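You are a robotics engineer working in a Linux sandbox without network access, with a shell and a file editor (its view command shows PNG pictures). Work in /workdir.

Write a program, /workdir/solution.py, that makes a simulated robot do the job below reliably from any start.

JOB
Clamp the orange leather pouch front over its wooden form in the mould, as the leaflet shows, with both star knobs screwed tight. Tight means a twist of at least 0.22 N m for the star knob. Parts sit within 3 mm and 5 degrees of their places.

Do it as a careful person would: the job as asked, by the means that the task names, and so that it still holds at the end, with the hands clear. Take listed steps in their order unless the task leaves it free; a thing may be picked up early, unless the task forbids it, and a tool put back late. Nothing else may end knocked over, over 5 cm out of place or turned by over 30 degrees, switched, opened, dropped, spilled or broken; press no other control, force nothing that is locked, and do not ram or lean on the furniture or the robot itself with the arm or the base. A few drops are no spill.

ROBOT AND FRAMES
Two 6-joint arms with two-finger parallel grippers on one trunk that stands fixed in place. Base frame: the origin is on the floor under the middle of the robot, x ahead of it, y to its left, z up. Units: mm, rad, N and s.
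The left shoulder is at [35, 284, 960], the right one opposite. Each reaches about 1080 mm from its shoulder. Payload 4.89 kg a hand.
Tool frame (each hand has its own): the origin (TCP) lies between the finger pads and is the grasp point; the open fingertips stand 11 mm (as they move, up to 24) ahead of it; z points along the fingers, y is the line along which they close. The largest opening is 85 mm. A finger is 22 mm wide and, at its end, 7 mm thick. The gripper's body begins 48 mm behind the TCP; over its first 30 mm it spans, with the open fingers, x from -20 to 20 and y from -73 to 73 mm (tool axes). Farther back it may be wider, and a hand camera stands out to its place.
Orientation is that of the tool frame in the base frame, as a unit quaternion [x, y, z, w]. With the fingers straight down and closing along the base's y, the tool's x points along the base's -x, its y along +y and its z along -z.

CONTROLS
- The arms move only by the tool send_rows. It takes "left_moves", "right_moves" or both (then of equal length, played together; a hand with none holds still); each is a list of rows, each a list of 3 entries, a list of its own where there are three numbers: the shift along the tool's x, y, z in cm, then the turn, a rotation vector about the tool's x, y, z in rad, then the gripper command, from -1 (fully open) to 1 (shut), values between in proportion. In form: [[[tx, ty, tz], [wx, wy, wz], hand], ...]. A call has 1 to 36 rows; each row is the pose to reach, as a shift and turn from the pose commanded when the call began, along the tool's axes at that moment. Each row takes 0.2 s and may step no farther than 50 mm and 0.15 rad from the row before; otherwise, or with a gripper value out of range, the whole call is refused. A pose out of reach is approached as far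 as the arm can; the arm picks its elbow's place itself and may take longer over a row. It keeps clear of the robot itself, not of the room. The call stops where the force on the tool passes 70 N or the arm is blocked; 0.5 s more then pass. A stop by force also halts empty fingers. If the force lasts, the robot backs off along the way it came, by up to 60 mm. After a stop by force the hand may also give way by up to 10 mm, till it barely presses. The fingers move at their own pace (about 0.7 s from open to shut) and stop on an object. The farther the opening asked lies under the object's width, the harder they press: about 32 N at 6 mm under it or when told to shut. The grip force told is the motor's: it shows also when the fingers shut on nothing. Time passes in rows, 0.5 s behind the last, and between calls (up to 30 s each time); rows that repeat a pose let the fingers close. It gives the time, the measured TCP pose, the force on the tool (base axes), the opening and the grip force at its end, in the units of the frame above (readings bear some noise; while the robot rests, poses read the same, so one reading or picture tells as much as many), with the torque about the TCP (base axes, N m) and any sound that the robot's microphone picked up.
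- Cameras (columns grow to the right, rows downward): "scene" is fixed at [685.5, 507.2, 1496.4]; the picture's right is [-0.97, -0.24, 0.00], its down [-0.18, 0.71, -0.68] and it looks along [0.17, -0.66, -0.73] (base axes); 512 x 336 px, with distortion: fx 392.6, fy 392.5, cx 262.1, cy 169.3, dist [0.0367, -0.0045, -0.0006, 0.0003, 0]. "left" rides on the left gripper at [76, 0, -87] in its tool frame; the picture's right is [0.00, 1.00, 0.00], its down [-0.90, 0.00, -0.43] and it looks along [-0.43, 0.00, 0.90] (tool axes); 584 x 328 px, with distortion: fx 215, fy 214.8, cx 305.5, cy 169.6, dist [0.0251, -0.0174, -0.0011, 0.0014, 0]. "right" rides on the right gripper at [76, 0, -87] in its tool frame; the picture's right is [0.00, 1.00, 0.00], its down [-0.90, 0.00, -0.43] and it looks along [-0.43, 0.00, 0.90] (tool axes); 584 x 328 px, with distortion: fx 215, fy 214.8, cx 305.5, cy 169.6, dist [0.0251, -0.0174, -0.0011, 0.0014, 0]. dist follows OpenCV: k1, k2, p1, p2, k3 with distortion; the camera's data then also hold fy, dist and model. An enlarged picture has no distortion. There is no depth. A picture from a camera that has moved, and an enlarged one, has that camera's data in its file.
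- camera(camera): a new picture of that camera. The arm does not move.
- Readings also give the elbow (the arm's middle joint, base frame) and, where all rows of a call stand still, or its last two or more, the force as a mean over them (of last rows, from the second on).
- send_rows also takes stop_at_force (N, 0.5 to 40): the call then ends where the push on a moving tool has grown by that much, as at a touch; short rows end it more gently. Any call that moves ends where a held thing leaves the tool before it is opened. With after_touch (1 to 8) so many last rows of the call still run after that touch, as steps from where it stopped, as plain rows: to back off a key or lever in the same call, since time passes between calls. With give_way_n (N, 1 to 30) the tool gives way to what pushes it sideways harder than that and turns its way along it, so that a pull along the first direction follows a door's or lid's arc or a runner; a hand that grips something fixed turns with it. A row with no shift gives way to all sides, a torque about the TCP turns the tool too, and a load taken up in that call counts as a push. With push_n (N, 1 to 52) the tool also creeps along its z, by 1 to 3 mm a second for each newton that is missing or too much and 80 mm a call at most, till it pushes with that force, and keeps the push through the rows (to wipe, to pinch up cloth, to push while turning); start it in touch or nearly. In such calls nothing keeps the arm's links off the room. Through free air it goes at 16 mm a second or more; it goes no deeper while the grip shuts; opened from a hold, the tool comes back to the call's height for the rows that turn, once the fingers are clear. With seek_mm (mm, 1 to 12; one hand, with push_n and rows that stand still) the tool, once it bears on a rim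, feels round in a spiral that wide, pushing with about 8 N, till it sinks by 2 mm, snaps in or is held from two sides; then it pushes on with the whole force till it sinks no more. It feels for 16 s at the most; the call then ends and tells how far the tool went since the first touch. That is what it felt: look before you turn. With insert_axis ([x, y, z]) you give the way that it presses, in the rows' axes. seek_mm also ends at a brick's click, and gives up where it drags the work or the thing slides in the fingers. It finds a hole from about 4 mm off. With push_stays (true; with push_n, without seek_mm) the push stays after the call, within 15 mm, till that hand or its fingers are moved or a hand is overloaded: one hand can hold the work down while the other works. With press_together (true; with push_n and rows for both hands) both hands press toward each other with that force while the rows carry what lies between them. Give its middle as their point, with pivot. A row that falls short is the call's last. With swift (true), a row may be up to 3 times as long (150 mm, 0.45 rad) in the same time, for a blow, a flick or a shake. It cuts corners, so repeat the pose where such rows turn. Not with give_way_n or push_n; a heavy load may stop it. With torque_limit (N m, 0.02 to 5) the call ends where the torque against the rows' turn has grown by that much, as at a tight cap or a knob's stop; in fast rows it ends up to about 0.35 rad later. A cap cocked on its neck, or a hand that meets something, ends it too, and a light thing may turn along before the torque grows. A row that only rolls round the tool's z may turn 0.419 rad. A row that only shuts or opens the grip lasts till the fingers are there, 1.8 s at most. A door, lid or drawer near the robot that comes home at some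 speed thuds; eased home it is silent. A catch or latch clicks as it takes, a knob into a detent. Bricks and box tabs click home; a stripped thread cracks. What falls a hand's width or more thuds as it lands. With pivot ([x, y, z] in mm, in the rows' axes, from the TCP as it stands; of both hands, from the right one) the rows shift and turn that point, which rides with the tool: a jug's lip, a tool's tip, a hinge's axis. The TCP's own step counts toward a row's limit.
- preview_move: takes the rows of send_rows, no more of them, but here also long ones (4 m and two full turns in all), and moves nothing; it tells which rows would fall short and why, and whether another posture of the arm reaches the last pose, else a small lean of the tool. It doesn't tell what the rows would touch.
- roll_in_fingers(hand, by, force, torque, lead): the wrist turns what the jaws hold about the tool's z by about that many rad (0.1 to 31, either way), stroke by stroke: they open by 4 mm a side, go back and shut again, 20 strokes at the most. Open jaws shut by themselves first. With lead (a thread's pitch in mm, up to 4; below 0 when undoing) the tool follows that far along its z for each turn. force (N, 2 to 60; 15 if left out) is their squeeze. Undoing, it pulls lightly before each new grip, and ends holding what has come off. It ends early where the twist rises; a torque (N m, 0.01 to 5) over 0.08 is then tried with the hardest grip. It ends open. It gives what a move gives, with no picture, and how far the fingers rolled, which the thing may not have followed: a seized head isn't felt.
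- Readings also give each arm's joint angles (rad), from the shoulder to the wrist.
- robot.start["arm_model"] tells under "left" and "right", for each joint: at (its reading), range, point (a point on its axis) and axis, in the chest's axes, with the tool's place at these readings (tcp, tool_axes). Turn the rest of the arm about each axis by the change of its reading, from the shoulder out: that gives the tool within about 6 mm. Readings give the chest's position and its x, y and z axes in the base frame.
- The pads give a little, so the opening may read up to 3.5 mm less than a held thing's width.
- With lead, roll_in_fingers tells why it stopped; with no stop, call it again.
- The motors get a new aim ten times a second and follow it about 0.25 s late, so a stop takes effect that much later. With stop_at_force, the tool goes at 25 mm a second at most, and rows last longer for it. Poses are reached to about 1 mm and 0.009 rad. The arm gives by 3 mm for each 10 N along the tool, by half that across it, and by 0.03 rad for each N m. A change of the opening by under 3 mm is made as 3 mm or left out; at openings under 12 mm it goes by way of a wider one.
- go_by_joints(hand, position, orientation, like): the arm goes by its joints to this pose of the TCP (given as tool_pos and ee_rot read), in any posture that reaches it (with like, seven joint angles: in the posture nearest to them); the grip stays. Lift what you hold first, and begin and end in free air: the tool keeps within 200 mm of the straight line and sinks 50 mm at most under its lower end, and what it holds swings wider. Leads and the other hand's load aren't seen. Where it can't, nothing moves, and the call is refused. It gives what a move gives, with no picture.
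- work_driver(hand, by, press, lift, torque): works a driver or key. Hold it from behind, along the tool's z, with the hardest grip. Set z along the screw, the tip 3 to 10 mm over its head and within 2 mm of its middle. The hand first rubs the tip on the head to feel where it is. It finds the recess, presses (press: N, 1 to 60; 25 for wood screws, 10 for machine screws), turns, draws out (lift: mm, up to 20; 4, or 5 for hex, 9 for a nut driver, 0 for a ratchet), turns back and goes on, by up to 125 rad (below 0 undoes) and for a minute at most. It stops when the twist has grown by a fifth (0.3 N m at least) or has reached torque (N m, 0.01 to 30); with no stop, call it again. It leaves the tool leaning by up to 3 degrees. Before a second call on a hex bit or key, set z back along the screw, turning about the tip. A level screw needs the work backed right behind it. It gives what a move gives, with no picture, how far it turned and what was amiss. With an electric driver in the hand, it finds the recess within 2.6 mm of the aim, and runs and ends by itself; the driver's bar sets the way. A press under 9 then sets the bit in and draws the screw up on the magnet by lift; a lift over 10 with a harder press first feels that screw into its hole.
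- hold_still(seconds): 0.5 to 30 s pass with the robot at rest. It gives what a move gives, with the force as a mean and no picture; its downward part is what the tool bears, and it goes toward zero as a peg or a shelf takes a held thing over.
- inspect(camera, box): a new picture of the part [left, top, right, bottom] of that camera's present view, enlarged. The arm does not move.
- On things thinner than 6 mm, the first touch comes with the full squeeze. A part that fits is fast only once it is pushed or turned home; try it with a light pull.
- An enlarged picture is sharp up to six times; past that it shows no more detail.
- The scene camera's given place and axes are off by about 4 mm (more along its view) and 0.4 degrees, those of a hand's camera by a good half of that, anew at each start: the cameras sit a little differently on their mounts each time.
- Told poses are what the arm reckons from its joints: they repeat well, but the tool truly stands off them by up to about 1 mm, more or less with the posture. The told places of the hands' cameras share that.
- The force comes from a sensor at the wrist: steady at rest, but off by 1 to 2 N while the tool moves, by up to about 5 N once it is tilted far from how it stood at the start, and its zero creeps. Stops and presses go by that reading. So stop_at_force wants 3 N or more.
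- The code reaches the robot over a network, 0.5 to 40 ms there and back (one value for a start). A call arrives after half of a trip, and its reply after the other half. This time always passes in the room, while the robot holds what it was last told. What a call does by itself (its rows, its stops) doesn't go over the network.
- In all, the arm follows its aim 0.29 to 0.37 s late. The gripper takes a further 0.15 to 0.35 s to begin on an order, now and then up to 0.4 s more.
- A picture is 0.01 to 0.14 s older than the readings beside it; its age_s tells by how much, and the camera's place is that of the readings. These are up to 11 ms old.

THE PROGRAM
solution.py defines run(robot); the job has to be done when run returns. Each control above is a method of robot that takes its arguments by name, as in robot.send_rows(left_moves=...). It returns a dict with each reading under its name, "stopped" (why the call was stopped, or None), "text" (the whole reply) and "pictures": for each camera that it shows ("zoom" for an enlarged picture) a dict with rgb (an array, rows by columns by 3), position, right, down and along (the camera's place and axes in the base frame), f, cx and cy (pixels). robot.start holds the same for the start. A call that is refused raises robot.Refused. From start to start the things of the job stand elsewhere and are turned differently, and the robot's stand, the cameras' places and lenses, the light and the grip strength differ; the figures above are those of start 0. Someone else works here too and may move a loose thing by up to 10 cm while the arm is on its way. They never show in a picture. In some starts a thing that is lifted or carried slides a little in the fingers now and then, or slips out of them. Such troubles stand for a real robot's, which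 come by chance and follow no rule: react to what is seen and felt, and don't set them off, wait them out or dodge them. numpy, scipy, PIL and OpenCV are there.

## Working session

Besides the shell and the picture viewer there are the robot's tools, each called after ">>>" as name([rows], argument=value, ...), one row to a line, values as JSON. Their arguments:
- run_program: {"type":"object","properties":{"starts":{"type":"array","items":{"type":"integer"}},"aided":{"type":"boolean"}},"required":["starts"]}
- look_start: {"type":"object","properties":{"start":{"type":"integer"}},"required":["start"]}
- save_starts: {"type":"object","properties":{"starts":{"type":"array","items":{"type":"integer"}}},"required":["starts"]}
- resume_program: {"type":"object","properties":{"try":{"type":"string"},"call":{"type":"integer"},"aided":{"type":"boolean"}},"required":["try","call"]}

Start 0 reads:
clock: 0.0
left_tool_pos: [590.5, 187.5, 1053.4]
left_ee_rot: [0.0, 1.0, 0.0, 0.001]
left_ft_force: [0.0, 0.0, 0.0]
left_wrist_torque: [0.0, 0.0, 0.0]
left_finger_gap: 85.2
left_grasp_force: 0.1
left_joint angles: [0.18, 0.188, 0.0, 1.592, 1.782, 1.571, 0.18]
left_elbow: [137.1, 398.9, 1377.0]
right_tool_pos: [590.1, -311.3, 1083.6]
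right_ee_rot: [0.001, 1.0, 0.0, 0.0]
right_ft_force: [0.0, 0.0, 0.0]
right_wrist_torque: [0.0, 0.0, 0.0]
right_finger_gap: 85.2
right_grasp_force: 0.1
right_joint angles: [-0.049, 0.086, 0.0, 1.632, 1.719, 1.571, -0.047]
right_elbow: [96.8, -415.0, 1382.9]
chest position: [0.0, 0.1, 960.0]
chest axes: [[1.0, 0.0, 0.0], [0.0, 1.0, 0.0], [0.0, 0.0, 1.0]]
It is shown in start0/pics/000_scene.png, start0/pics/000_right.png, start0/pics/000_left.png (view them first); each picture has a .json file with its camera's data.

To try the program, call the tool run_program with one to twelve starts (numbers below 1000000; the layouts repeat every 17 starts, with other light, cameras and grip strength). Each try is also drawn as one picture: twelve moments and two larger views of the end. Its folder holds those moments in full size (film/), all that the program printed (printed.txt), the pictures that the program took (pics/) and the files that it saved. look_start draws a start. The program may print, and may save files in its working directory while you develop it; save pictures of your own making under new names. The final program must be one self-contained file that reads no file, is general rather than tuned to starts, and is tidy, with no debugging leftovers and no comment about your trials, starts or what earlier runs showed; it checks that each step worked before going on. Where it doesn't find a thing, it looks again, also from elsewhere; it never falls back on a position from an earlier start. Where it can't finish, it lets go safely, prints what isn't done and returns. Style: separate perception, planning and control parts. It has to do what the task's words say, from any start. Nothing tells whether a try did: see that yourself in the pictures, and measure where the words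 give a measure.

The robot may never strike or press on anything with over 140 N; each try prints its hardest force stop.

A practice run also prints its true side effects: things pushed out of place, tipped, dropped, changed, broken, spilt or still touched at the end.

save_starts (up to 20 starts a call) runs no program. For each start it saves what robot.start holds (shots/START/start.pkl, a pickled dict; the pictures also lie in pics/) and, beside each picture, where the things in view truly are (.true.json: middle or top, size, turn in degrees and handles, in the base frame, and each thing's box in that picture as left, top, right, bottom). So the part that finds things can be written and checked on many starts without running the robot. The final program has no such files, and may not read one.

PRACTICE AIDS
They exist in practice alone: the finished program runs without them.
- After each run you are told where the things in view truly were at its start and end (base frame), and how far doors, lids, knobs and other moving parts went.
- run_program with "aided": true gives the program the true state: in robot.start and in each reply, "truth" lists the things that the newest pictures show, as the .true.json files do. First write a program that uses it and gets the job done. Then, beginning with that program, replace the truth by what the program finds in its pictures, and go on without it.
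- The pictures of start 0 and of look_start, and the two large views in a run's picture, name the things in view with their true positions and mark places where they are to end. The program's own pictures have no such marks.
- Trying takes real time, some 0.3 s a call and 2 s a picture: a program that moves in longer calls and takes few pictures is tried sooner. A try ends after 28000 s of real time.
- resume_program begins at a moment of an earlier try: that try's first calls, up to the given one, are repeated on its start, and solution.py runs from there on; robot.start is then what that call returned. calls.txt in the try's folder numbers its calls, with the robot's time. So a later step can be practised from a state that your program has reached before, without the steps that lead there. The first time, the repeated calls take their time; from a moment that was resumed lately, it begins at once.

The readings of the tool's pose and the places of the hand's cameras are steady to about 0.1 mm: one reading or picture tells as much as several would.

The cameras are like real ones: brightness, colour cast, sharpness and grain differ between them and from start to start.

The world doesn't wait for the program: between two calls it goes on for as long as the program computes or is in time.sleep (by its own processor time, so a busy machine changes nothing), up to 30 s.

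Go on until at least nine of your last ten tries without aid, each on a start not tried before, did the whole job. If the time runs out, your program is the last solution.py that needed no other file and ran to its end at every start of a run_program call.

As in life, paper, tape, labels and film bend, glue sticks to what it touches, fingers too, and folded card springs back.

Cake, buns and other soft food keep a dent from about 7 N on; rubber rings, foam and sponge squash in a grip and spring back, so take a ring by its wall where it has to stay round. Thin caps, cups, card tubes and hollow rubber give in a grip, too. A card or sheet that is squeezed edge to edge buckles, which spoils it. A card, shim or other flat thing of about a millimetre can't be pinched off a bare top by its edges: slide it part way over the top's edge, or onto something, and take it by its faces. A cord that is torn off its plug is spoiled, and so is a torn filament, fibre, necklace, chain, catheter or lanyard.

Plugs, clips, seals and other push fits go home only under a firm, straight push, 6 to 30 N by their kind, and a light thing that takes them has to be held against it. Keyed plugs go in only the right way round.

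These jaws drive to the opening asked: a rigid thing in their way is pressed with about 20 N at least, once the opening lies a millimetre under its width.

```bash
cd /workdir; ls -laR . | head -50; cat start0/pics/*.json; nproc; free -g
```

```text
.:
total 16
drwxr-xr-x  4 agent agent 4096 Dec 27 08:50 .
drwxr-xr-x 22 root  root  4096 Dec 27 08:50 ..
drwxr-xr-x  2 agent agent 4096 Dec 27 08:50 pics
drwxr-xr-x  3 agent agent 4096 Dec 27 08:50 start0

./pics:
total 8
drwxr-xr-x 2 agent agent 4096 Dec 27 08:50 .
drwxr-xr-x 4 agent agent 4096 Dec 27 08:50 ..

./start0:
total 12
drwxr-xr-x 3 agent agent 4096 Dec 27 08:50 .
drwxr-xr-x 4 agent agent 4096 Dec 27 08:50 ..
drwxr-xr-x 2 agent agent 4096 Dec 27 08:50 pics

./start0/pics:
total 756
drwxr-xr-x 2 agent agent   4096 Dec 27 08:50 .
drwxr-xr-x 3 agent agent   4096 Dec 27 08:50 ..
-rw-r--r-- 1 agent agent    271 Jan  1  1970 000_left.json
-rw-r--r-- 1 agent agent 265845 Jan  1  1970 000_left.png
-rw-r--r-- 1 agent agent    273 Jan  1  1970 000_right.json
-rw-r--r-- 1 agent agent 230818 Jan  1  1970 000_right.png
-rw-r--r-- 1 agent agent    275 Jan  1  1970 000_scene.json
-rw-r--r-- 1 agent agent 252012 Jan  1  1970 000_scene.png
{"position": [514.2, 187.7, 1140.5], "right": [-0.0007, 1.0, 0.001], "down": [0.9021, 0.0003, 0.4316], "along": [0.4316, 0.0012, -0.9021], "f": 215.0, "cx": 305.5, "cy": 169.6, "fy": 214.8, "dist": [0.0251, -0.0174, -0.0011, 0.0014, 0], "model": "radial", "age_s": 0.047}{"position": [514.4, -311.0, 1170.3], "right": [0.0011, 1.0, 0.0013], "down": [0.9025, -0.0016, 0.4306], "along": [0.4306, 0.0007, -0.9025], "f": 215.0, "cx": 305.5, "cy": 169.6, "fy": 214.8, "dist": [0.0251, -0.0174, -0.0011, 0.0014, 0], "model": "radial", "age_s": 0.034}{"position": [685.5, 507.2, 1496.4], "right": [-0.9704, -0.2416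, 0.0], "down": [-0.1761, 0.7074, -0.6845], "along": [0.1653, -0.6642, -0.729], "f": 392.6, "cx": 262.1, "cy": 169.3, "fy": 392.5, "dist": [0.0367, -0.0045, -0.0006, 0.0003, 0], "model": "radial", "age_s": 0.027}2
               total        used        free      shared  buff/cache   available
Mem:               3           0           3           0           0           3
Swap:              0           0           0
```

View /workdir/start0/pics/000_scene.png

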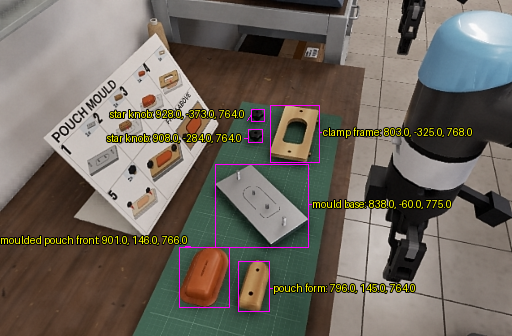

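View /workdir/start0/pics/000_right.png

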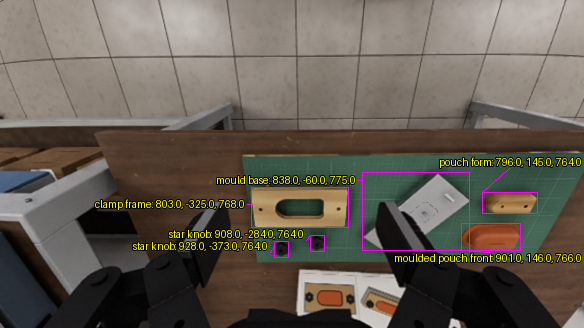

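View /workdir/start0/pics/000_left.png

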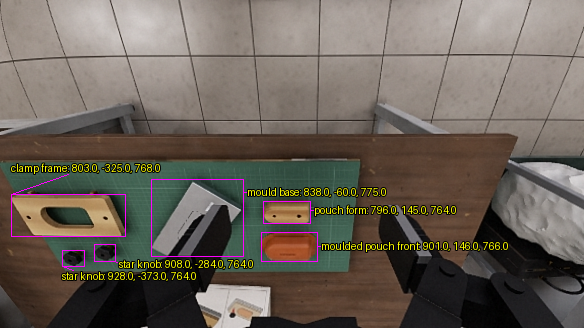

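>>> save_starts(starts=[0,1,2,3,4,5,6,7,8,9,10,11,12,13,14,15,16])

```text
shots/0: start.pkl, pics/000_scene.true.json, pics/000_right.true.json, pics/000_left.true.json
shots/1: start.pkl, pics/000_scene.true.json, pics/000_right.true.json, pics/000_left.true.json
shots/2: start.pkl, pics/000_scene.true.json, pics/000_right.true.json, pics/000_left.true.json
shots/3: start.pkl, pics/000_scene.true.json, pics/000_right.true.json, pics/000_left.true.json
shots/4: start.pkl, pics/000_scene.true.json, pics/000_right.true.json, pics/000_left.true.json
shots/5: start.pkl, pics/000_scene.true.json, pics/000_right.true.json, pics/000_left.true.json
shots/6: start.pkl, pics/000_scene.true.json, pics/000_right.true.json, pics/000_left.true.json
shots/7: start.pkl, pics/000_scene.true.json, pics/000_right.true.json, pics/000_left.true.json
shots/8: start.pkl, pics/000_scene.true.json, pics/000_right.true.json, pics/000_left.true.json
shots/9: start.pkl, pics/000_scene.true.json, pics/000_right.true.json, pics/000_left.true.json
shots/10: start.pkl, pics/000_scene.true.json, pics/000_right.true.json, pics/000_left.true.json
shots/11: start.pkl, pics/000_scene.true.json, pics/000_right.true.json, pics/000_left.true.json
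shots/12: start.pkl, pics/000_scene.true.json, pics/000_right.true.json, pics/000_left.true.json
shots/13: start.pkl, pics/000_scene.true.json, pics/000_right.true.json, pics/000_left.true.json
shots/14: start.pkl, pics/000_scene.true.json, pics/000_right.true.json, pics/000_left.true.json
shots/15: start.pkl, pics/000_scene.true.json, pics/000_right.true.json, pics/000_left.true.json
shots/16: start.pkl, pics/000_scene.true.json, pics/000_right.true.json, pics/000_left.true.json
```

```bash
cd /workdir; ls -R shots | head -40; cat shots/0/pics/*scene*.true.json; python3 -c "
import pickle
d=pickle.load(open('shots/0/start.pkl','rb'))
for k,v in d.items():
    if k=='pictures':
        for c,p in v.items(): print(c,{a:(b.shape if hasattr(b,'shape') else b) for a,b in p.items()})
    else: print(k,':',v)
"; python3 -c "import cv2,scipy,numpy,sys;print(cv2.__version__,scipy.__version__,numpy.__version__,sys.version)"; pip list 2>/dev/null
```

```text
shots:
0
1
10
11
12
13
14
15
16
2
3
4
5
6
7
8
9

shots/0:
pics
start.pkl

shots/0/pics:
000_left.json
000_left.png
000_left.true.json
000_right.json
000_right.png
000_right.true.json
000_scene.json
000_scene.png
000_scene.true.json

shots/1:
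pics
start.pkl

shots/1/pics:
000_left.json
{"time_s": 0.0, "things": [{"name": "mould base", "centre": [838.0, -60.0, 775.0], "size": [220.0, 110.0, 47.0], "yaw": -38.0, "tilt": 0, "foot_top_z": [752.0, 799.0], "box": [215, 164, 308, 247]}, {"name": "pouch form", "centre": [796.0, 145.0, 764.0], "size": [100.0, 46.0, 24.0], "yaw": -90.0, "tilt": 0, "foot_top_z": [752.0, 776.0], "box": [238, 261, 269, 311]}, {"name": "moulded pouch front", "centre": [901.0, 146.0, 766.0], "size": [132.0, 78.0, 28.0], "yaw": -90.0, "tilt": 0, "foot_top_z": [752.0, 780.0], "box": [179, 247, 229, 307]}, {"name": "clamp frame", "centre": [803.0, -325.0, 768.0], "size": [210.0, 100.0, 12.0], "yaw": -90.0, "tilt": 0, "foot_top_z": [762.0, 774.0], "box": [270, 105, 319, 162]}, {"name": "star knob", "centre": [908.0, -284.0, 764.0], "size": [37.0, 37.0, 25.0], "yaw": -90.0, "tilt": 0, "foot_top_z": [752.0, 777.0], "box": [248, 129, 262, 142]}, {"name": "star knob", "centre": [928.0, -373.0, 764.0], "size": [37.0, 37.0, 25.0], "yaw": -151.0, "tilt": 0, "foot_top_z": [752.0, 777.0], "box": [251, 109, 264, 121]}]}stopped : None
text : clock: 0.0
left_tool_pos: [590.5, 187.5, 1053.4]
left_ee_rot: [0.0, 1.0, 0.0, 0.001]
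left_ft_force: [0.0, 0.0, 0.0]
left_wrist_torque: [0.0, 0.0, 0.0]
left_finger_gap: 85.2
left_grasp_force: 0.1
left_joint angles: [0.18, 0.188, 0.0, 1.592, 1.782, 1.571, 0.18]
left_elbow: [137.1, 398.9, 1377.0]
right_tool_pos: [590.1, -311.3, 1083.6]
right_ee_rot: [0.001, 1.0, 0.0, 0.0]
right_ft_force: [0.0, 0.0, 0.0]
right_wrist_torque: [0.0, 0.0, 0.0]
right_finger_gap: 85.2
right_grasp_force: 0.1
right_joint angles: [-0.049, 0.086, 0.0, 1.632, 1.719, 1.571, -0.047]
right_elbow: [96.8, -415.0, 1382.9]
chest position: [0.0, 0.1, 960.0]
chest axes: [[1.0, 0.0, 0.0], [0.0, 1.0, 0.0], [0.0, 0.0, 1.0]]
clock : 0.0
left_tool_pos : [590.5, 187.5, 1053.4]
left_ee_rot : [0.0, 1.0, 0.0, 0.001]
left_ft_force : [0.0, 0.0, 0.0]
left_wrist_torque : [0.0, 0.0, 0.0]
left_finger_gap : 85.2
left_grasp_force : 0.1
left_joint angles : [0.18, 0.188, 0.0, 1.592, 1.782, 1.571, 0.18]
left_elbow : [137.1, 398.9, 1377.0]
right_tool_pos : [590.1, -311.3, 1083.6]
right_ee_rot : [0.001, 1.0, 0.0, 0.0]
right_ft_force : [0.0, 0.0, 0.0]
right_wrist_torque : [0.0, 0.0, 0.0]
right_finger_gap : 85.2
right_grasp_force : 0.1
right_joint angles : [-0.049, 0.086, 0.0, 1.632, 1.719, 1.571, -0.047]
right_elbow : [96.8, -415.0, 1382.9]
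chest position : [0.0, 0.1, 960.0]
chest axes : [[1.0, 0.0, 0.0], [0.0, 1.0, 0.0], [0.0, 0.0, 1.0]]
scene {'position': (3,), 'right': (3,), 'down': (3,), 'along': (3,), 'f': 392.6, 'cx': 262.1, 'cy': 169.3, 'fy': 392.5, 'dist': (5,), 'model': 'radial', 'age_s': 0.027, 'rgb': (336, 512, 3)}
right {'position': (3,), 'right': (3,), 'down': (3,), 'along': (3,), 'f': 215.0, 'cx': 305.5, 'cy': 169.6, 'fy': 214.8, 'dist': (5,), 'model': 'radial', 'age_s': 0.034, 'rgb': (328, 584, 3)}
left {'position': (3,), 'right': (3,), 'down': (3,), 'along': (3,), 'f': 215.0, 'cx': 305.5, 'cy': 169.6, 'fy': 214.8, 'dist': (5,), 'model': 'radial', 'age_s': 0.047, 'rgb': (328, 584, 3)}
arm_model : {'left': {'at': [0.17942, 0.18919, 0.0, 1.59226, 1.78233, 1.57097, 0.17977], 'range': [[-2.96706, 2.96706], [-1.65806, 1.95477], [0.0, 0.0], [0.03491, 2.86234], [-1.15192, 4.76475], [-2.96706, 2.96706], [-3.05433, 3.05433]], 'point': [[60.0, 420.0, 0.0], [35.4, 284.2, 0.0], [35.4, 284.2, 0.0], [137.4, 398.8, 417.4], [514.6, 330.4, 335.4], [491.9, 205.4, 335.4], [590.4, 187.6, 235.5]], 'axis': [[0.0, 0.0, -1.0], [0.1785, 0.9839, 0.0], [0.0, 0.0, 0.0], [0.1785, 0.9839, 0.0], [-0.1785, -0.9839, 0.0], [0.9839, -0.1785, 0.0009], [-0.0009, -0.0001, 1.0]], 'slides': [False, False, False, False, False, False, False], 'tcp': [590.5, 187.6, 93.5], 'tool_axes': [[-1.0, -0.0002, -0.0009], [-0.0002, 1.0, 0.0001], [0.0009, 0.0001, -1.0]]}, 'right': {'at': [-0.04817, 0.08622, 0.0, 1.63258, 1.71863, 1.57062, -0.0466], 'range': [[-2.96706, 2.96706], [-1.65806, 1.95477], [0.0, 0.0], [0.03491, 2.86234], [-1.15192, 4.76475], [-2.96706, 2.96706], [-3.05433, 3.05433]], 'point': [[60.0, -420.0, 0.0], [66.7, -282.2, 0.0], [66.7, -282.2, 0.0], [96.9, -414.8, 423.4], [484.1, -433.5, 365.6], [490.3, -306.6, 365.6], [590.1, -311.4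, 265.6]], 'axis': [[0.0, 0.0, 1.0], [0.0482, 0.9988, 0.0], [0.0, 0.0, 0.0], [0.0482, 0.9988, 0.0], [-0.0482, -0.9988, 0.0], [-0.9988, 0.0482, 0.0001], [-0.0001, 0.0002, -1.0]], 'slides': [False, False, False, False, False, False, False], 'tcp': [590.1, -311.4, 123.6], 'tool_axes': [[-1.0, 0.0016, 0.0001], [0.0016, 1.0, 0.0002], [-0.0001, 0.0002, -1.0]]}}
4.12.0 1.16.1 2.3.5 3.13.15 (main, Aug  5 2026, 12:25:43) [GCC 15.3.0]
```

```bash
cd /workdir; python3 -c "
import json,pickle
from PIL import Image
for s in range(17):
    d=pickle.load(open(f'shots/{s}/start.pkl','rb'))
    print('---',s,d['left_tool_pos'],d['right_tool_pos'],d['chest position'],d['pictures']['scene']['position'], d['pictures']['scene']['rgb'].shape,d['pictures']['left']['rgb'].shape,d['pictures']['left']['f'],d['pictures']['scene']['f'])
    t=json.load(open(f'shots/{s}/pics/000_scene.true.json'))
    for x in t['things']: print('   ',x['name'],x['centre'],x['size'],x['yaw'],x['tilt'],x['foot_top_z'], {k:v for k,v in x.items() if k not in ('name','centre','size','yaw','tilt','foot_top_z','box')})
ims=[Image.open(f'shots/{s}/pics/000_scene.png') for s in range(17)]
for k in range(2):
    M=Image.new('RGB',(512*3,336*3))
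    for i,im in enumerate(ims[k*9:k*9+9]): M.paste(im,((i%3)*512,(i//3)*336))
    M.save(f'/tmp/m{k}.png')
"
```

```text
--- 0 [590.5, 187.5, 1053.4] [590.1, -311.3, 1083.6] [0.0, 0.1, 960.0] [ 685.5  507.2 1496.4] (336, 512, 3) (328, 584, 3) 215.0 392.6
    mould base [838.0, -60.0, 775.0] [220.0, 110.0, 47.0] -38.0 0 [752.0, 799.0] {}
    pouch form [796.0, 145.0, 764.0] [100.0, 46.0, 24.0] -90.0 0 [752.0, 776.0] {}
    moulded pouch front [901.0, 146.0, 766.0] [132.0, 78.0, 28.0] -90.0 0 [752.0, 780.0] {}
    clamp frame [803.0, -325.0, 768.0] [210.0, 100.0, 12.0] -90.0 0 [762.0, 774.0] {}
    star knob [908.0, -284.0, 764.0] [37.0, 37.0, 25.0] -90.0 0 [752.0, 777.0] {}
    star knob [928.0, -373.0, 764.0] [37.0, 37.0, 25.0] -151.0 0 [752.0, 777.0] {}
--- 1 [537.1, 160.5, 1023.4] [556.5, -338.5, 1006.7] [-0.0, 0.1, 960.1] [ 486.7 -803.5 1419.3] (336, 512, 3) (328, 584, 3) 215.0 362.9
    mould base [828.0, -192.0, 775.0] [220.0, 110.0, 47.0] -96.0 0 [752.0, 799.0] {}
    pouch form [691.0, 92.0, 764.0] [100.0, 46.0, 24.0] -90.0 0 [752.0, 776.0] {}
    moulded pouch front [796.0, 92.0, 766.0] [132.0, 78.0, 28.0] -90.0 0 [752.0, 780.0] {}
    clamp frame [696.0, -378.0, 768.0] [210.0, 100.0, 12.0] -90.0 0 [762.0, 774.0] {}
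    star knob [801.0, -338.0, 764.0] [37.0, 37.0, 25.0] -90.0 0 [752.0, 777.0] {}
    star knob [805.0, -403.0, 764.0] [37.0, 37.0, 25.0] -122.0 0 [752.0, 777.0] {}
    pouch mould board [731.0, -128.0, 751.0] [740.0, 310.0, 22.0] -90.0 0 [740.0, 762.0] {}
--- 2 [547.2, 120.0, 1088.0] [594.0, -380.0, 1089.8] [-0.1, -0.1, 960.0] [ 427.7  184.5 1622.4] (336, 512, 3) (328, 584, 3) 215.0 444.7
    mould base [766.0, -134.0, 775.0] [220.0, 110.0, 47.0] -104.0 0 [752.0, 799.0] {}
    pouch form [791.0, 92.0, 764.0] [100.0, 46.0, 24.0] -90.0 0 [752.0, 776.0] {}
    moulded pouch front [896.0, 92.0, 766.0] [132.0, 78.0, 28.0] -90.0 0 [752.0, 780.0] {}
    clamp frame [796.0, -378.0, 768.0] [210.0, 100.0, 12.0] -90.0 0 [762.0, 774.0] {}
    star knob [901.0, -338.0, 764.0] [37.0, 37.0, 25.0] -90.0 0 [752.0, 777.0] {}
    star knob [901.0, -418.0, 764.0] [37.0, 37.0, 25.0] -90.0 0 [752.0, 777.0] {}
--- 3 [539.5, 152.6, 1036.3] [373.3, -638.1, 1049.4] [-0.2, -0.1, 959.8] [ 485.6 -848.1 1666.3] (336, 512, 3) (328, 584, 3) 215.0 444.7
    mould base [762.0, -39.0, 775.0] [220.0, 110.0, 47.0] 0.0 0 [752.0, 799.0] {}
    pouch form [746.0, 140.0, 764.0] [100.0, 46.0, 24.0] -90.0 0 [752.0, 776.0] {}
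    moulded pouch front [851.0, 140.0, 766.0] [132.0, 78.0, 28.0] -90.0 0 [752.0, 780.0] {}
    clamp frame [750.0, -330.0, 768.0] [210.0, 100.0, 12.0] -90.0 0 [762.0, 774.0] {}
    star knob [855.0, -290.0, 764.0] [37.0, 37.0, 25.0] -90.0 0 [752.0, 777.0] {}
    star knob [861.0, -346.0, 764.0] [37.0, 37.0, 25.0] -160.0 0 [752.0, 777.0] {}
    pouch mould board [785.0, -80.0, 751.0] [740.0, 310.0, 22.0] -90.0 0 [740.0, 762.0] {}
--- 4 [700.0, 311.0, 1018.3] [648.9, -297.2, 1024.1] [-0.0, 0.1, 959.9] [ 545.8  -52.1 1767.7] (336, 512, 3) (328, 584, 3) 215.0 371.7
    mould base [670.0, -24.0, 775.0] [220.0, 110.0, 47.0] 127.0 0 [752.0, 799.0] {}
    pouch form [693.0, 187.0, 764.0] [100.0, 46.0, 24.0] -22.0 0 [752.0, 776.0] {}
    moulded pouch front [806.0, 179.0, 766.0] [132.0, 78.0, 28.0] -90.0 0 [752.0, 780.0] {}
    clamp frame [703.0, -290.0, 768.0] [210.0, 100.0, 12.0] -90.0 0 [762.0, 774.0] {}
    star knob [809.0, -251.0, 764.0] [37.0, 37.0, 25.0] -90.0 0 [752.0, 777.0] {}
    star knob [808.0, -331.0, 764.0] [37.0, 37.0, 25.0] -90.0 0 [752.0, 777.0] {}
    pouch mould board [740.0, -40.0, 751.0] [740.0, 310.0, 22.0] -90.0 0 [740.0, 762.0] {}
--- 5 [531.2, 177.4, 1059.6] [609.5, -251.8, 1031.9] [-0.0, 0.1, 959.9] [ 244.6  880.  1525.4] (336, 512, 3) (328, 584, 3) 215.0 444.7
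    mould base [768.0, 4.0, 775.0] [220.0, 110.0, 47.0] 162.0 0 [752.0, 799.0] {}
    pouch form [795.0, 225.0, 764.0] [100.0, 46.0, 24.0] -91.0 0 [752.0, 776.0] {}
    moulded pouch front [929.0, 224.0, 766.0] [132.0, 78.0, 28.0] -105.0 0 [752.0, 780.0] {}
    clamp frame [793.0, -245.0, 768.0] [210.0, 100.0, 12.0] -91.0 0 [762.0, 774.0] {}
    star knob [899.0, -206.0, 764.0] [37.0, 37.0, 25.0] -91.0 0 [752.0, 777.0] {}
    star knob [914.0, -274.0, 764.0] [37.0, 37.0, 25.0] 36.0 0 [752.0, 777.0] {}
    pouch mould board [831.0, 5.0, 751.0] [740.0, 310.0, 22.0] -91.0 0 [740.0, 762.0] {}
--- 6 [693.7, 267.2, 1009.3] [589.8, -244.4, 1087.3] [-0.0, 0.3, 960.0] [ 155.5 -906.9 1614.3] (336, 512, 3) (328, 584, 3) 215.0 444.7
    mould base [625.0, -6.0, 775.0] [220.0, 110.0, 47.0] 103.0 0 [752.0, 799.0] {}
    pouch form [641.0, 192.0, 764.0] [100.0, 46.0, 24.0] -90.0 0 [752.0, 776.0] {}
    moulded pouch front [746.0, 192.0, 766.0] [132.0, 78.0, 28.0] -90.0 0 [752.0, 780.0] {}
    clamp frame [646.0, -278.0, 768.0] [210.0, 100.0, 12.0] -90.0 0 [762.0, 774.0] {}
    star knob [751.0, -238.0, 764.0] [37.0, 37.0, 25.0] -90.0 0 [752.0, 777.0] {}
    star knob [751.0, -318.0, 764.0] [37.0, 37.0, 25.0] -90.0 0 [752.0, 777.0] {}
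    pouch mould leaflet [973.0, 47.0, 873.0] [420.0, 193.0, 265.0] -85.0 0 [740.0, 1005.0] {}
    pouch mould board [681.0, -28.0, 751.0] [740.0, 310.0, 22.0] -90.0 0 [740.0, 762.0] {}
--- 7 [534.6, 169.5, 1065.2] [579.5, -438.6, 1099.3] [0.1, 0.1, 960.1] [ 381.3  604.  1818.3] (336, 512, 3) (328, 584, 3) 215.0 444.7
    mould base [859.0, -158.0, 775.0] [220.0, 110.0, 47.0] -91.0 0 [752.0, 799.0] {}
    pouch form [801.0, 63.0, 764.0] [100.0, 46.0, 24.0] -91.0 0 [752.0, 776.0] {}
    moulded pouch front [906.0, 62.0, 766.0] [132.0, 78.0, 28.0] -91.0 0 [752.0, 780.0] {}
    clamp frame [801.0, -407.0, 768.0] [210.0, 100.0, 12.0] -91.0 0 [762.0, 774.0] {}
    star knob [903.0, -378.0, 764.0] [37.0, 37.0, 25.0] 59.0 0 [752.0, 777.0] {}
    star knob [908.0, -467.0, 764.0] [37.0, 37.0, 25.0] 38.0 0 [752.0, 777.0] {}
--- 8 [557.7, 216.7, 1077.4] [526.8, -274.3, 1080.9] [0.2, 0.1, 960.1] [ 754.2  618.7 1396.1] (336, 512, 3) (328, 584, 3) 215.0 390.1
    mould base [744.0, -57.0, 775.0] [220.0, 110.0, 47.0] 87.0 0 [752.0, 799.0] {}
    pouch form [769.0, 176.0, 764.0] [100.0, 46.0, 24.0] 76.0 0 [752.0, 776.0] {}
    moulded pouch front [854.0, 168.0, 766.0] [132.0, 78.0, 28.0] -91.0 0 [752.0, 780.0] {}
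    clamp frame [746.0, -301.0, 768.0] [210.0, 100.0, 12.0] -91.0 0 [762.0, 774.0] {}
    star knob [866.0, -273.0, 764.0] [37.0, 37.0, 25.0] -101.0 0 [752.0, 777.0] {}
    star knob [850.0, -342.0, 764.0] [37.0, 37.0, 25.0] -91.0 0 [752.0, 777.0] {}
--- 9 [621.6, 120.2, 1055.1] [628.7, -358.8, 1003.6] [0.1, 0.1, 960.1] [ 483.   -29.5 1728.5] (336, 512, 3) (328, 584, 3) 215.0 439.1
    mould base [744.0, -130.0, 775.0] [220.0, 110.0, 47.0] -109.0 0 [752.0, 799.0] {}
    pouch form [641.0, 92.0, 764.0] [100.0, 46.0, 24.0] -90.0 0 [752.0, 776.0] {}
    moulded pouch front [746.0, 92.0, 766.0] [132.0, 78.0, 28.0] -90.0 0 [752.0, 780.0] {}
    clamp frame [646.0, -378.0, 768.0] [210.0, 100.0, 12.0] -90.0 0 [762.0, 774.0] {}
    star knob [751.0, -338.0, 764.0] [37.0, 37.0, 25.0] -90.0 0 [752.0, 777.0] {}
    star knob [745.0, -411.0, 764.0] [37.0, 37.0, 25.0] -166.0 0 [752.0, 777.0] {}
    pouch mould board [681.0, -128.0, 751.0] [740.0, 310.0, 22.0] -90.0 0 [740.0, 762.0] {}
--- 10 [536.2, 163.1, 1040.7] [538.4, -252.6, 1008.5] [0.0, -0.0, 959.9] [ 342.3   -8.4 1717.7] (336, 512, 3) (328, 584, 3) 215.0 440.9
    mould base [641.0, -74.0, 775.0] [220.0, 110.0, 47.0] -63.0 0 [752.0, 799.0] {}
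    pouch form [647.0, 134.0, 764.0] [100.0, 46.0, 24.0] -89.0 0 [752.0, 776.0] {}
    moulded pouch front [752.0, 135.0, 766.0] [132.0, 78.0, 28.0] -89.0 0 [752.0, 780.0] {}
    clamp frame [657.0, -336.0, 768.0] [210.0, 100.0, 12.0] -89.0 0 [762.0, 774.0] {}
    star knob [761.0, -295.0, 764.0] [37.0, 37.0, 25.0] -89.0 0 [752.0, 777.0] {}
    star knob [772.0, -352.0, 764.0] [37.0, 37.0, 25.0] -13.0 0 [752.0, 777.0] {}
    pouch mould board [689.0, -85.0, 751.0] [740.0, 310.0, 22.0] -89.0 0 [740.0, 762.0] {}
--- 11 [635.9, 157.1, 1020.8] [554.5, -369.3, 1006.8] [-0.0, -0.1, 960.0] [ 710.6  570.1 1392.1] (336, 512, 3) (328, 584, 3) 215.0 394.5
    mould base [782.0, -73.0, 775.0] [220.0, 110.0, 47.0] -24.0 0 [752.0, 799.0] {}
    pouch form [749.0, 135.0, 764.0] [100.0, 46.0, 24.0] -90.0 0 [752.0, 776.0] {}
    moulded pouch front [854.0, 135.0, 766.0] [132.0, 78.0, 28.0] -90.0 0 [752.0, 780.0] {}
    clamp frame [755.0, -335.0, 768.0] [210.0, 100.0, 12.0] -90.0 0 [762.0, 774.0] {}
    star knob [860.0, -295.0, 764.0] [37.0, 37.0, 25.0] -90.0 0 [752.0, 777.0] {}
    star knob [860.0, -375.0, 764.0] [37.0, 37.0, 25.0] -90.0 0 [752.0, 777.0] {}
    pouch mould board [789.0, -85.0, 751.0] [740.0, 310.0, 22.0] -90.0 0 [740.0, 762.0] {}
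--- 12 [515.3, 220.4, 1048.8] [539.8, -151.8, 1034.6] [0.1, -0.1, 959.9] [ 643.4  518.7 1600.5] (336, 512, 3) (328, 584, 3) 215.0 379.5
    mould base [839.0, 54.0, 775.0] [220.0, 110.0, 47.0] 93.0 0 [752.0, 799.0] {}
    pouch form [691.0, 292.0, 764.0] [100.0, 46.0, 24.0] -90.0 0 [752.0, 776.0] {}
    moulded pouch front [807.0, 285.0, 766.0] [132.0, 78.0, 28.0] -77.0 0 [752.0, 780.0] {}
    clamp frame [696.0, -178.0, 768.0] [210.0, 100.0, 12.0] -90.0 0 [762.0, 774.0] {}
    star knob [801.0, -138.0, 764.0] [37.0, 37.0, 25.0] -90.0 0 [752.0, 777.0] {}
    star knob [816.0, -235.0, 764.0] [37.0, 37.0, 25.0] 155.0 0 [752.0, 777.0] {}
    pouch mould board [731.0, 72.0, 751.0] [740.0, 310.0, 22.0] -90.0 0 [740.0, 762.0] {}
--- 13 [545.0, 130.2, 1037.1] [563.7, -360.2, 1044.8] [-0.1, -0.1, 959.9] [ 585.1  506.8 1486.5] (336, 512, 3) (328, 584, 3) 215.0 411.4
    mould base [767.0, -47.0, 775.0] [220.0, 110.0, 47.0] 89.0 0 [752.0, 799.0] {}
    pouch form [791.0, 142.0, 764.0] [100.0, 46.0, 24.0] -90.0 0 [752.0, 776.0] {}
    moulded pouch front [896.0, 142.0, 766.0] [132.0, 78.0, 28.0] -90.0 0 [752.0, 780.0] {}
    clamp frame [796.0, -328.0, 768.0] [210.0, 100.0, 12.0] -90.0 0 [762.0, 774.0] {}
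    star knob [901.0, -288.0, 764.0] [37.0, 37.0, 25.0] -90.0 0 [752.0, 777.0] {}
    star knob [901.0, -368.0, 764.0] [37.0, 37.0, 25.0] -90.0 0 [752.0, 777.0] {}
--- 14 [553.1, 90.5, 1064.3] [608.1, -349.3, 1027.7] [0.0, 0.1, 960.0] [ 592.9  367.9 1553.9] (336, 512, 3) (328, 584, 3) 215.0 385.3
    mould base [777.0, -117.0, 775.0] [220.0, 110.0, 47.0] -128.0 0 [752.0, 799.0] {}
    pouch form [674.0, 80.0, 764.0] [100.0, 46.0, 24.0] -88.0 0 [752.0, 776.0] {}
    moulded pouch front [802.0, 88.0, 766.0] [132.0, 78.0, 28.0] 85.0 0 [752.0, 780.0] {}
    clamp frame [694.0, -389.0, 768.0] [210.0, 100.0, 12.0] -88.0 0 [762.0, 774.0] {}
    star knob [798.0, -346.0, 764.0] [37.0, 37.0, 25.0] -88.0 0 [752.0, 777.0] {}
    star knob [800.0, -426.0, 764.0] [37.0, 37.0, 25.0] -88.0 0 [752.0, 777.0] {}
    pouch mould board [721.0, -138.0, 751.0] [740.0, 310.0, 22.0] -88.0 0 [740.0, 762.0] {}
--- 15 [555.5, 237.7, 1029.3] [645.3, -313.5, 1044.2] [0.1, -0.1, 960.0] [  -37.7 -1710.6  2025.7] (336, 512, 3) (328, 584, 3) 215.0 444.7
    mould base [720.0, -57.0, 775.0] [220.0, 110.0, 47.0] 24.0 0 [752.0, 799.0] {}
    pouch form [693.0, 177.0, 764.0] [100.0, 46.0, 24.0] -91.0 0 [752.0, 776.0] {}
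    moulded pouch front [826.0, 165.0, 766.0] [132.0, 78.0, 28.0] -118.0 0 [752.0, 780.0] {}
    clamp frame [690.0, -293.0, 768.0] [210.0, 100.0, 12.0] -91.0 0 [762.0, 774.0] {}
    star knob [796.0, -254.0, 764.0] [37.0, 37.0, 25.0] -91.0 0 [752.0, 777.0] {}
    star knob [811.0, -336.0, 764.0] [37.0, 37.0, 25.0] 21.0 0 [752.0, 777.0] {}
    pouch mould board [730.0, -43.0, 751.0] [740.0, 310.0, 22.0] -91.0 0 [740.0, 762.0] {}
--- 16 [550.4, 105.9, 1083.4] [669.6, -434.9, 1019.0] [-0.0, 0.0, 960.0] [ 534.8  537.9 1366. ] (336, 512, 3) (328, 584, 3) 215.0 419.2
    mould base [721.0, -174.0, 775.0] [220.0, 110.0, 47.0] 2.0 0 [752.0, 799.0] {}
    pouch form [733.0, 111.0, 764.0] [100.0, 46.0, 24.0] -173.0 0 [752.0, 776.0] {}
    moulded pouch front [846.0, 92.0, 766.0] [132.0, 78.0, 28.0] -90.0 0 [752.0, 780.0] {}
    clamp frame [746.0, -378.0, 768.0] [210.0, 100.0, 12.0] -90.0 0 [762.0, 774.0] {}
    star knob [851.0, -338.0, 764.0] [37.0, 37.0, 25.0] -90.0 0 [752.0, 777.0] {}
    star knob [851.0, -418.0, 764.0] [37.0, 37.0, 25.0] -90.0 0 [752.0, 777.0] {}
    pouch mould board [781.0, -128.0, 751.0] [740.0, 310.0, 22.0] -90.0 0 [740.0, 762.0] {}
```

View /tmp/m0.png

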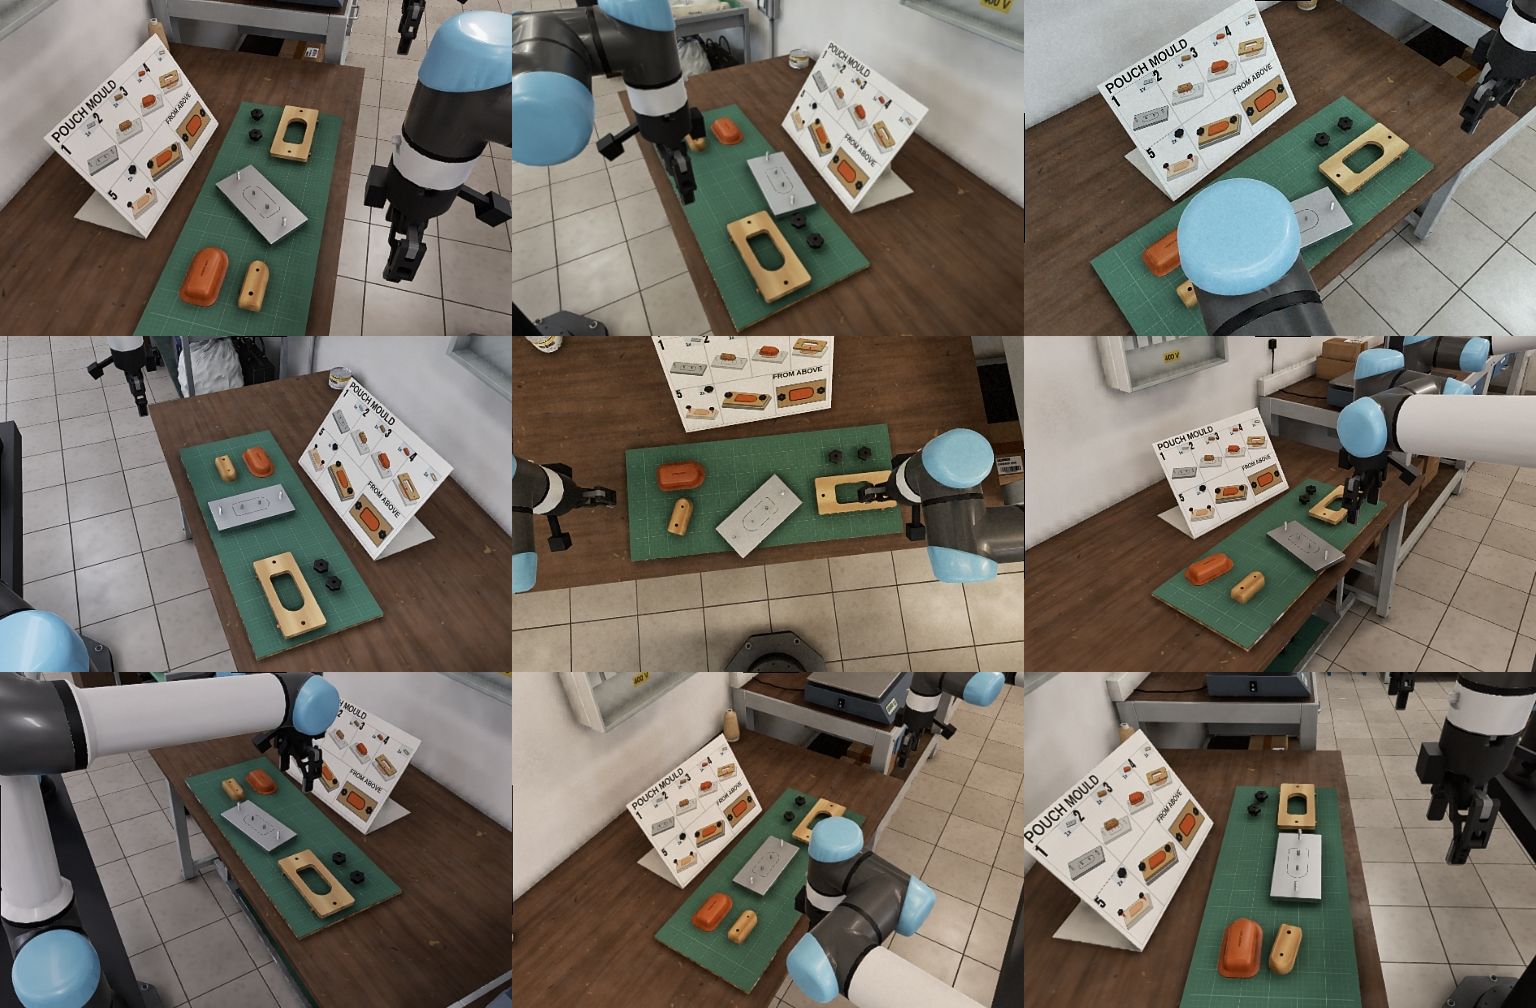

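View /tmp/m1.png

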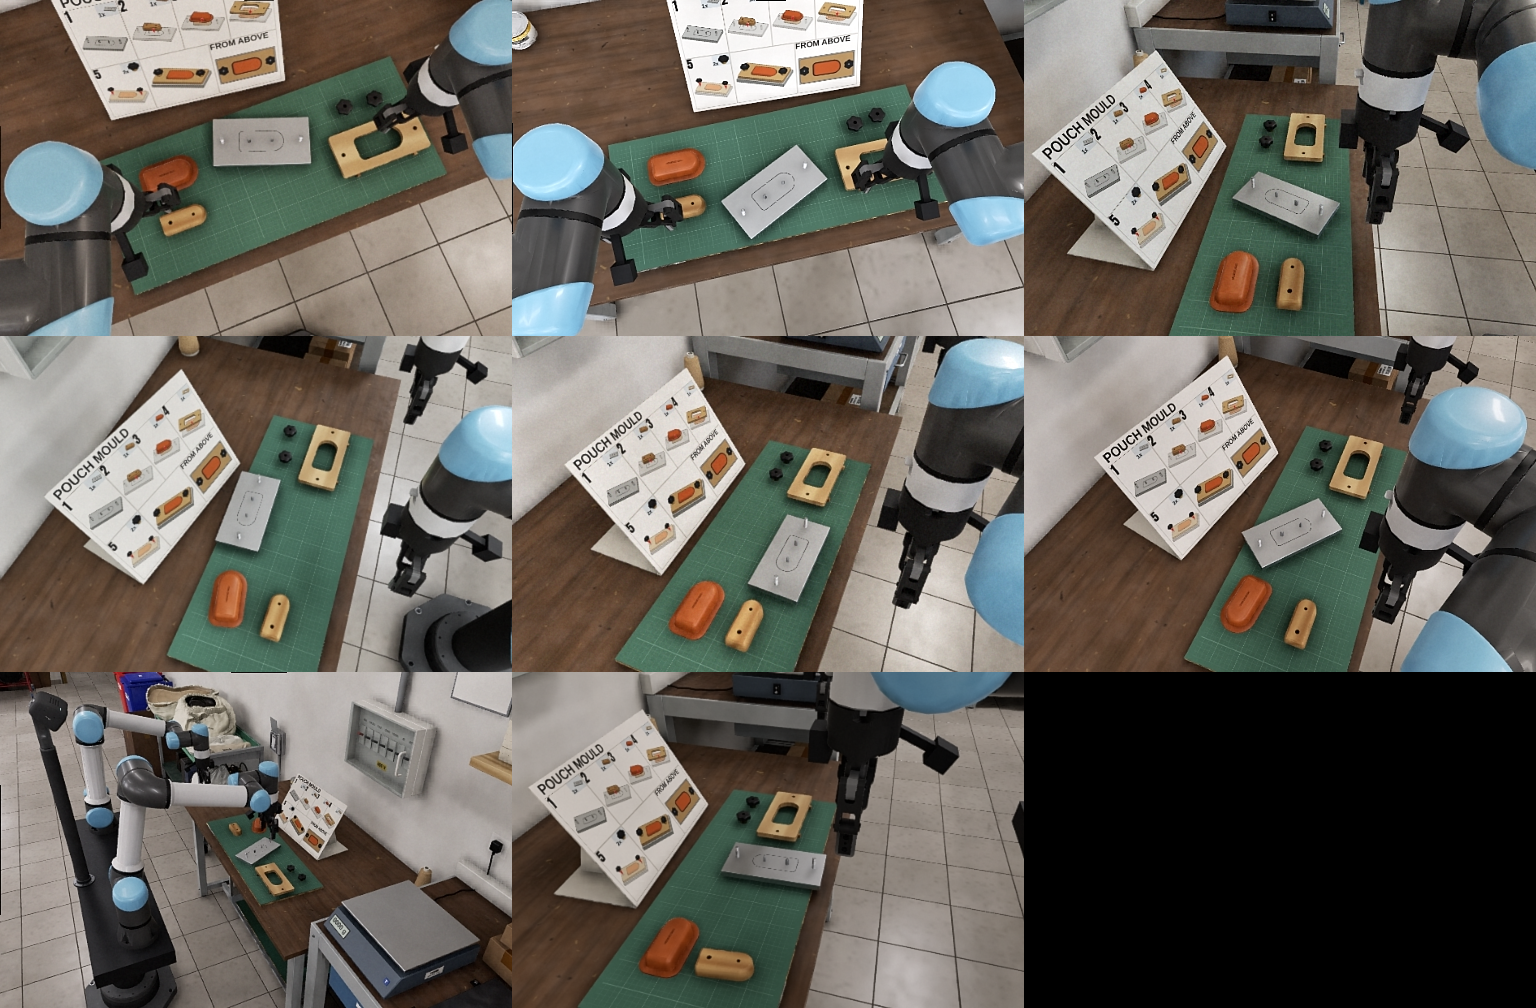

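```bash
mkdir -p /workdir/dev; cd /workdir; cat > dev/lib0.py <<'EOF'
import numpy as np, pickle, math
from scipy.spatial.transform import Rotation as Rot

def down(yaw, lean=0.0):
    R0=np.array([[-1,0,0],[0,1,0],[0,0,-1.]])
    return Rot.from_euler('z',yaw).as_matrix()@R0@Rot.from_euler('y',lean).as_matrix()

class Arm:
    def __init__(s,robot,side):
        s.r=robot; s.side=side; s.last=robot.start; s.grip=-1
    def pose(s):
        return np.array(s.last[s.side+'_tool_pos'],float), Rot.from_quat(s.last[s.side+'_ee_rot']).as_matrix()
    def move(s,p,R=None,grip=None,step=40,rstep=0.13,hold=0,**kw):
        p0,R0=s.pose()
        if R is None: R=R0
        if grip is not None: s.grip=grip
        d=R0.T@(np.array(p,float)-p0); w=Rot.from_matrix(R0.T@R).as_rotvec()
        n=max(1,int(math.ceil(max(np.linalg.norm(d)/step,np.linalg.norm(w)/rstep))))
        rows=[[list(d*(i+1)/n/10),list(w*(i+1)/n),s.grip] for i in range(n)]
        rows+= [rows[-1]]*hold
        s.last=s.r.send_rows(**{s.side+'_moves':rows},**kw)
        return s.last
EOF
cat dev/lib0.py > solution.py; cat >> solution.py <<'EOF'

def run(robot):
    T={}
    for t in robot.start['truth']: T.setdefault(t['name'],[]).append(t)
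    print(robot.start['truth'])
    L=Arm(robot,'left'); Rr=Arm(robot,'right')
    out={}
    def shot(name,cam,box=None):
        r=robot.camera(camera=cam) if box is None else robot.inspect(camera=cam,box=box)
        out[name]=r
        print(name,{k:{a:(b.shape if a=='rgb' else b) for a,b in v.items()} for k,v in r['pictures'].items()})
    shot('leaf','scene',[40,30,225,240])
    r=L.move([780,-40,1000],down(0,-0.9))
    print(r['text']); print(r.keys()); print(r['pictures'].keys())
    shot('leaf1','left')
    shot('leaf2','left',[180,60,430,260])
    for name,h in (('mould base',130),('pouch form',80),('moulded pouch front',90)):
        c=np.array(T[name][0]['centre'])
        r=L.move(c+[0,0,h],down(0))
        shot(name,'left')
        shot(name+'z','left',[205,60,405,220])
    L.move([590,300,1053],down(0))
    for name,h in (('clamp frame',120),('star knob',60)):
        c=np.array(T[name][0]['centre'])
        r=Rr.move(c+[0,0,h],down(0))
        shot(name,'right')
        shot(name+'z','right',[205,60,405,220])
    pickle.dump(out,open('out.pkl','wb'))
EOF
```

```text
(no output)
```

>>> run_program(starts=[0], aided=true)

```text
start 0: the program ran to its end; ended at 14 s after 20 calls; force stops 0; side effects: none; picture: runs/002_start0/film.png
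truly, at the start (base frame, mm): mould base middle [838.0, -60.0, 775.0], turned -38.0 degrees; pouch form middle [796.0, 145.0, 764.0], turned -90.0 degrees; moulded pouch front middle [901.0, 146.0, 766.0], turned -90.0 degrees; clamp frame middle [803.0, -325.0, 768.0], turned -90.0 degrees; star knob middle [908.0, -284.0, 764.0], turned -90.0 degrees; star knob middle [928.0, -373.0, 764.0], turned -151.0 degrees
truly, at the end (base frame, mm): mould base middle [838.0, -60.0, 775.0], turned -38.0 degrees; pouch form middle [796.0, 145.0, 764.0], turned -90.0 degrees; moulded pouch front middle [901.0, 146.0, 766.0], turned -90.0 degrees; clamp frame middle [803.0, -325.0, 768.0], turned -90.0 degrees; star knob middle [908.0, -284.0, 764.0], turned -90.0 degrees; star knob middle [928.0, -373.0, 764.0], turned -151.0 degrees; pouch mould board middle [837.0, -75.0, 751.0], turned -90.0 degrees; pouch mould leaflet middle [1145.0, -128.0, 873.0], turned -94.0 degrees
rray([ 0.4286, -0.0063, -0.9035]), 'f': 215.0, 'cx': 305.5, 'cy': 169.6, 'fy': 214.8, 'dist': array([ 0.0251, -0.0174, -0.0011,  0.0014,  0.    ]), 'model': 'radial', 'age_s': 0.03, 'rgb': (328, 584, 3)}}
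pouch formz {'zoom': {'position': array([719.4, 146.8, 931.1]), 'right': array([ 0.0071,  1.    , -0.0034]), 'down': array([ 0.9035, -0.005 ,  0.4285]), 'along': array([ 0.4286, -0.0062, -0.9035]), 'f': 441.5, 'cx': 293.3, 'cy': 223.7, 'age_s': 0.04, 'rgb': (327, 584, 3)}}
moulded pouch front {'left': {'position': array([825.5, 145.6, 942.7]), 'right': array([-8.0e-04,  1.0e+00, -1.2e-03]), 'down': array([0.9046, 0.0012, 0.4263]), 'along': array([ 4.263e-01, -8.000e-04, -9.046e-01]), 'f': 215.0, 'cx': 305.5, 'cy': 169.6, 'fy': 214.8, 'dist': array([ 0.0251, -0.0174, -0.0011,  0.0014,  0.    ]), 'model': 'radial', 'age_s': 0.054, 'rgb': (328, 584, 3)}}
moulded pouch frontz {'zoom': {'position': array([825.5, 145.6, 942.6]), 'right': array([-8.0e-04,  1.0e+00, -1.2e-03]), 'down': array([0.9045, 0.0012, 0.4264]), 'along': array([ 4.264e-01, -8.000e-04, -9.045e-01]), 'f': 441.5, 'cx': 293.3, 'cy': 223.7, 'age_s': 0.031, 'rgb': (327, 584, 3)}}
clamp frame {'right': {'position': array([ 727.5, -324.5,  974.6]), 'right': array([9.e-04, 1.e+00, 9.e-04]), 'down': array([ 0.9035, -0.0013,  0.4286]), 'along': array([ 4.286e-01,  4.000e-04, -9.035e-01]), 'f': 215.0, 'cx': 305.5, 'cy': 169.6, 'fy': 214.8, 'dist': array([ 0.0251, -0.0174, -0.0011,  0.0014,  0.    ]), 'model': 'radial', 'age_s': 0.047, 'rgb': (328, 584, 3)}}
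clamp framez {'zoom': {'position': array([ 727.5, -324.6,  974.5]), 'right': array([9.e-04, 1.e+00, 9.e-04]), 'down': array([ 0.9035, -0.0013,  0.4286]), 'along': array([ 4.286e-01,  5.000e-04, -9.035e-01]), 'f': 441.5, 'cx': 293.3, 'cy': 223.7, 'age_s': 0.023, 'rgb': (327, 584, 3)}}
star knob {'right': {'position': array([ 832.4, -282.8,  910.8]), 'right': array([9.e-04, 1.e+00, 1.e-04]), 'down': array([ 9.038e-01, -8.000e-04,  4.280e-01]), 'along': array([ 4.280e-01, -3.000e-04, -9.038e-01]), 'f': 215.0, 'cx': 305.5, 'cy': 169.6, 'fy': 214.8, 'dist': array([ 0.0251, -0.0174, -0.0011,  0.0014,  0.    ]), 'model': 'radial', 'age_s': 0.037, 'rgb': (328, 584, 3)}}
star knobz {'zoom': {'position': array([ 832.4, -282.8,  910.7]), 'right': array([8.e-04, 1.e+00, 1.e-04]), 'down': array([ 9.038e-01, -8.000e-04,  4.281e-01]), 'along': array([ 4.281e-01, -3.000e-04, -9.038e-01]), 'f': 441.5, 'cx': 293.3, 'cy': 223.7, 'age_s': 0.047, 'rgb': (327, 584, 3)}}
```

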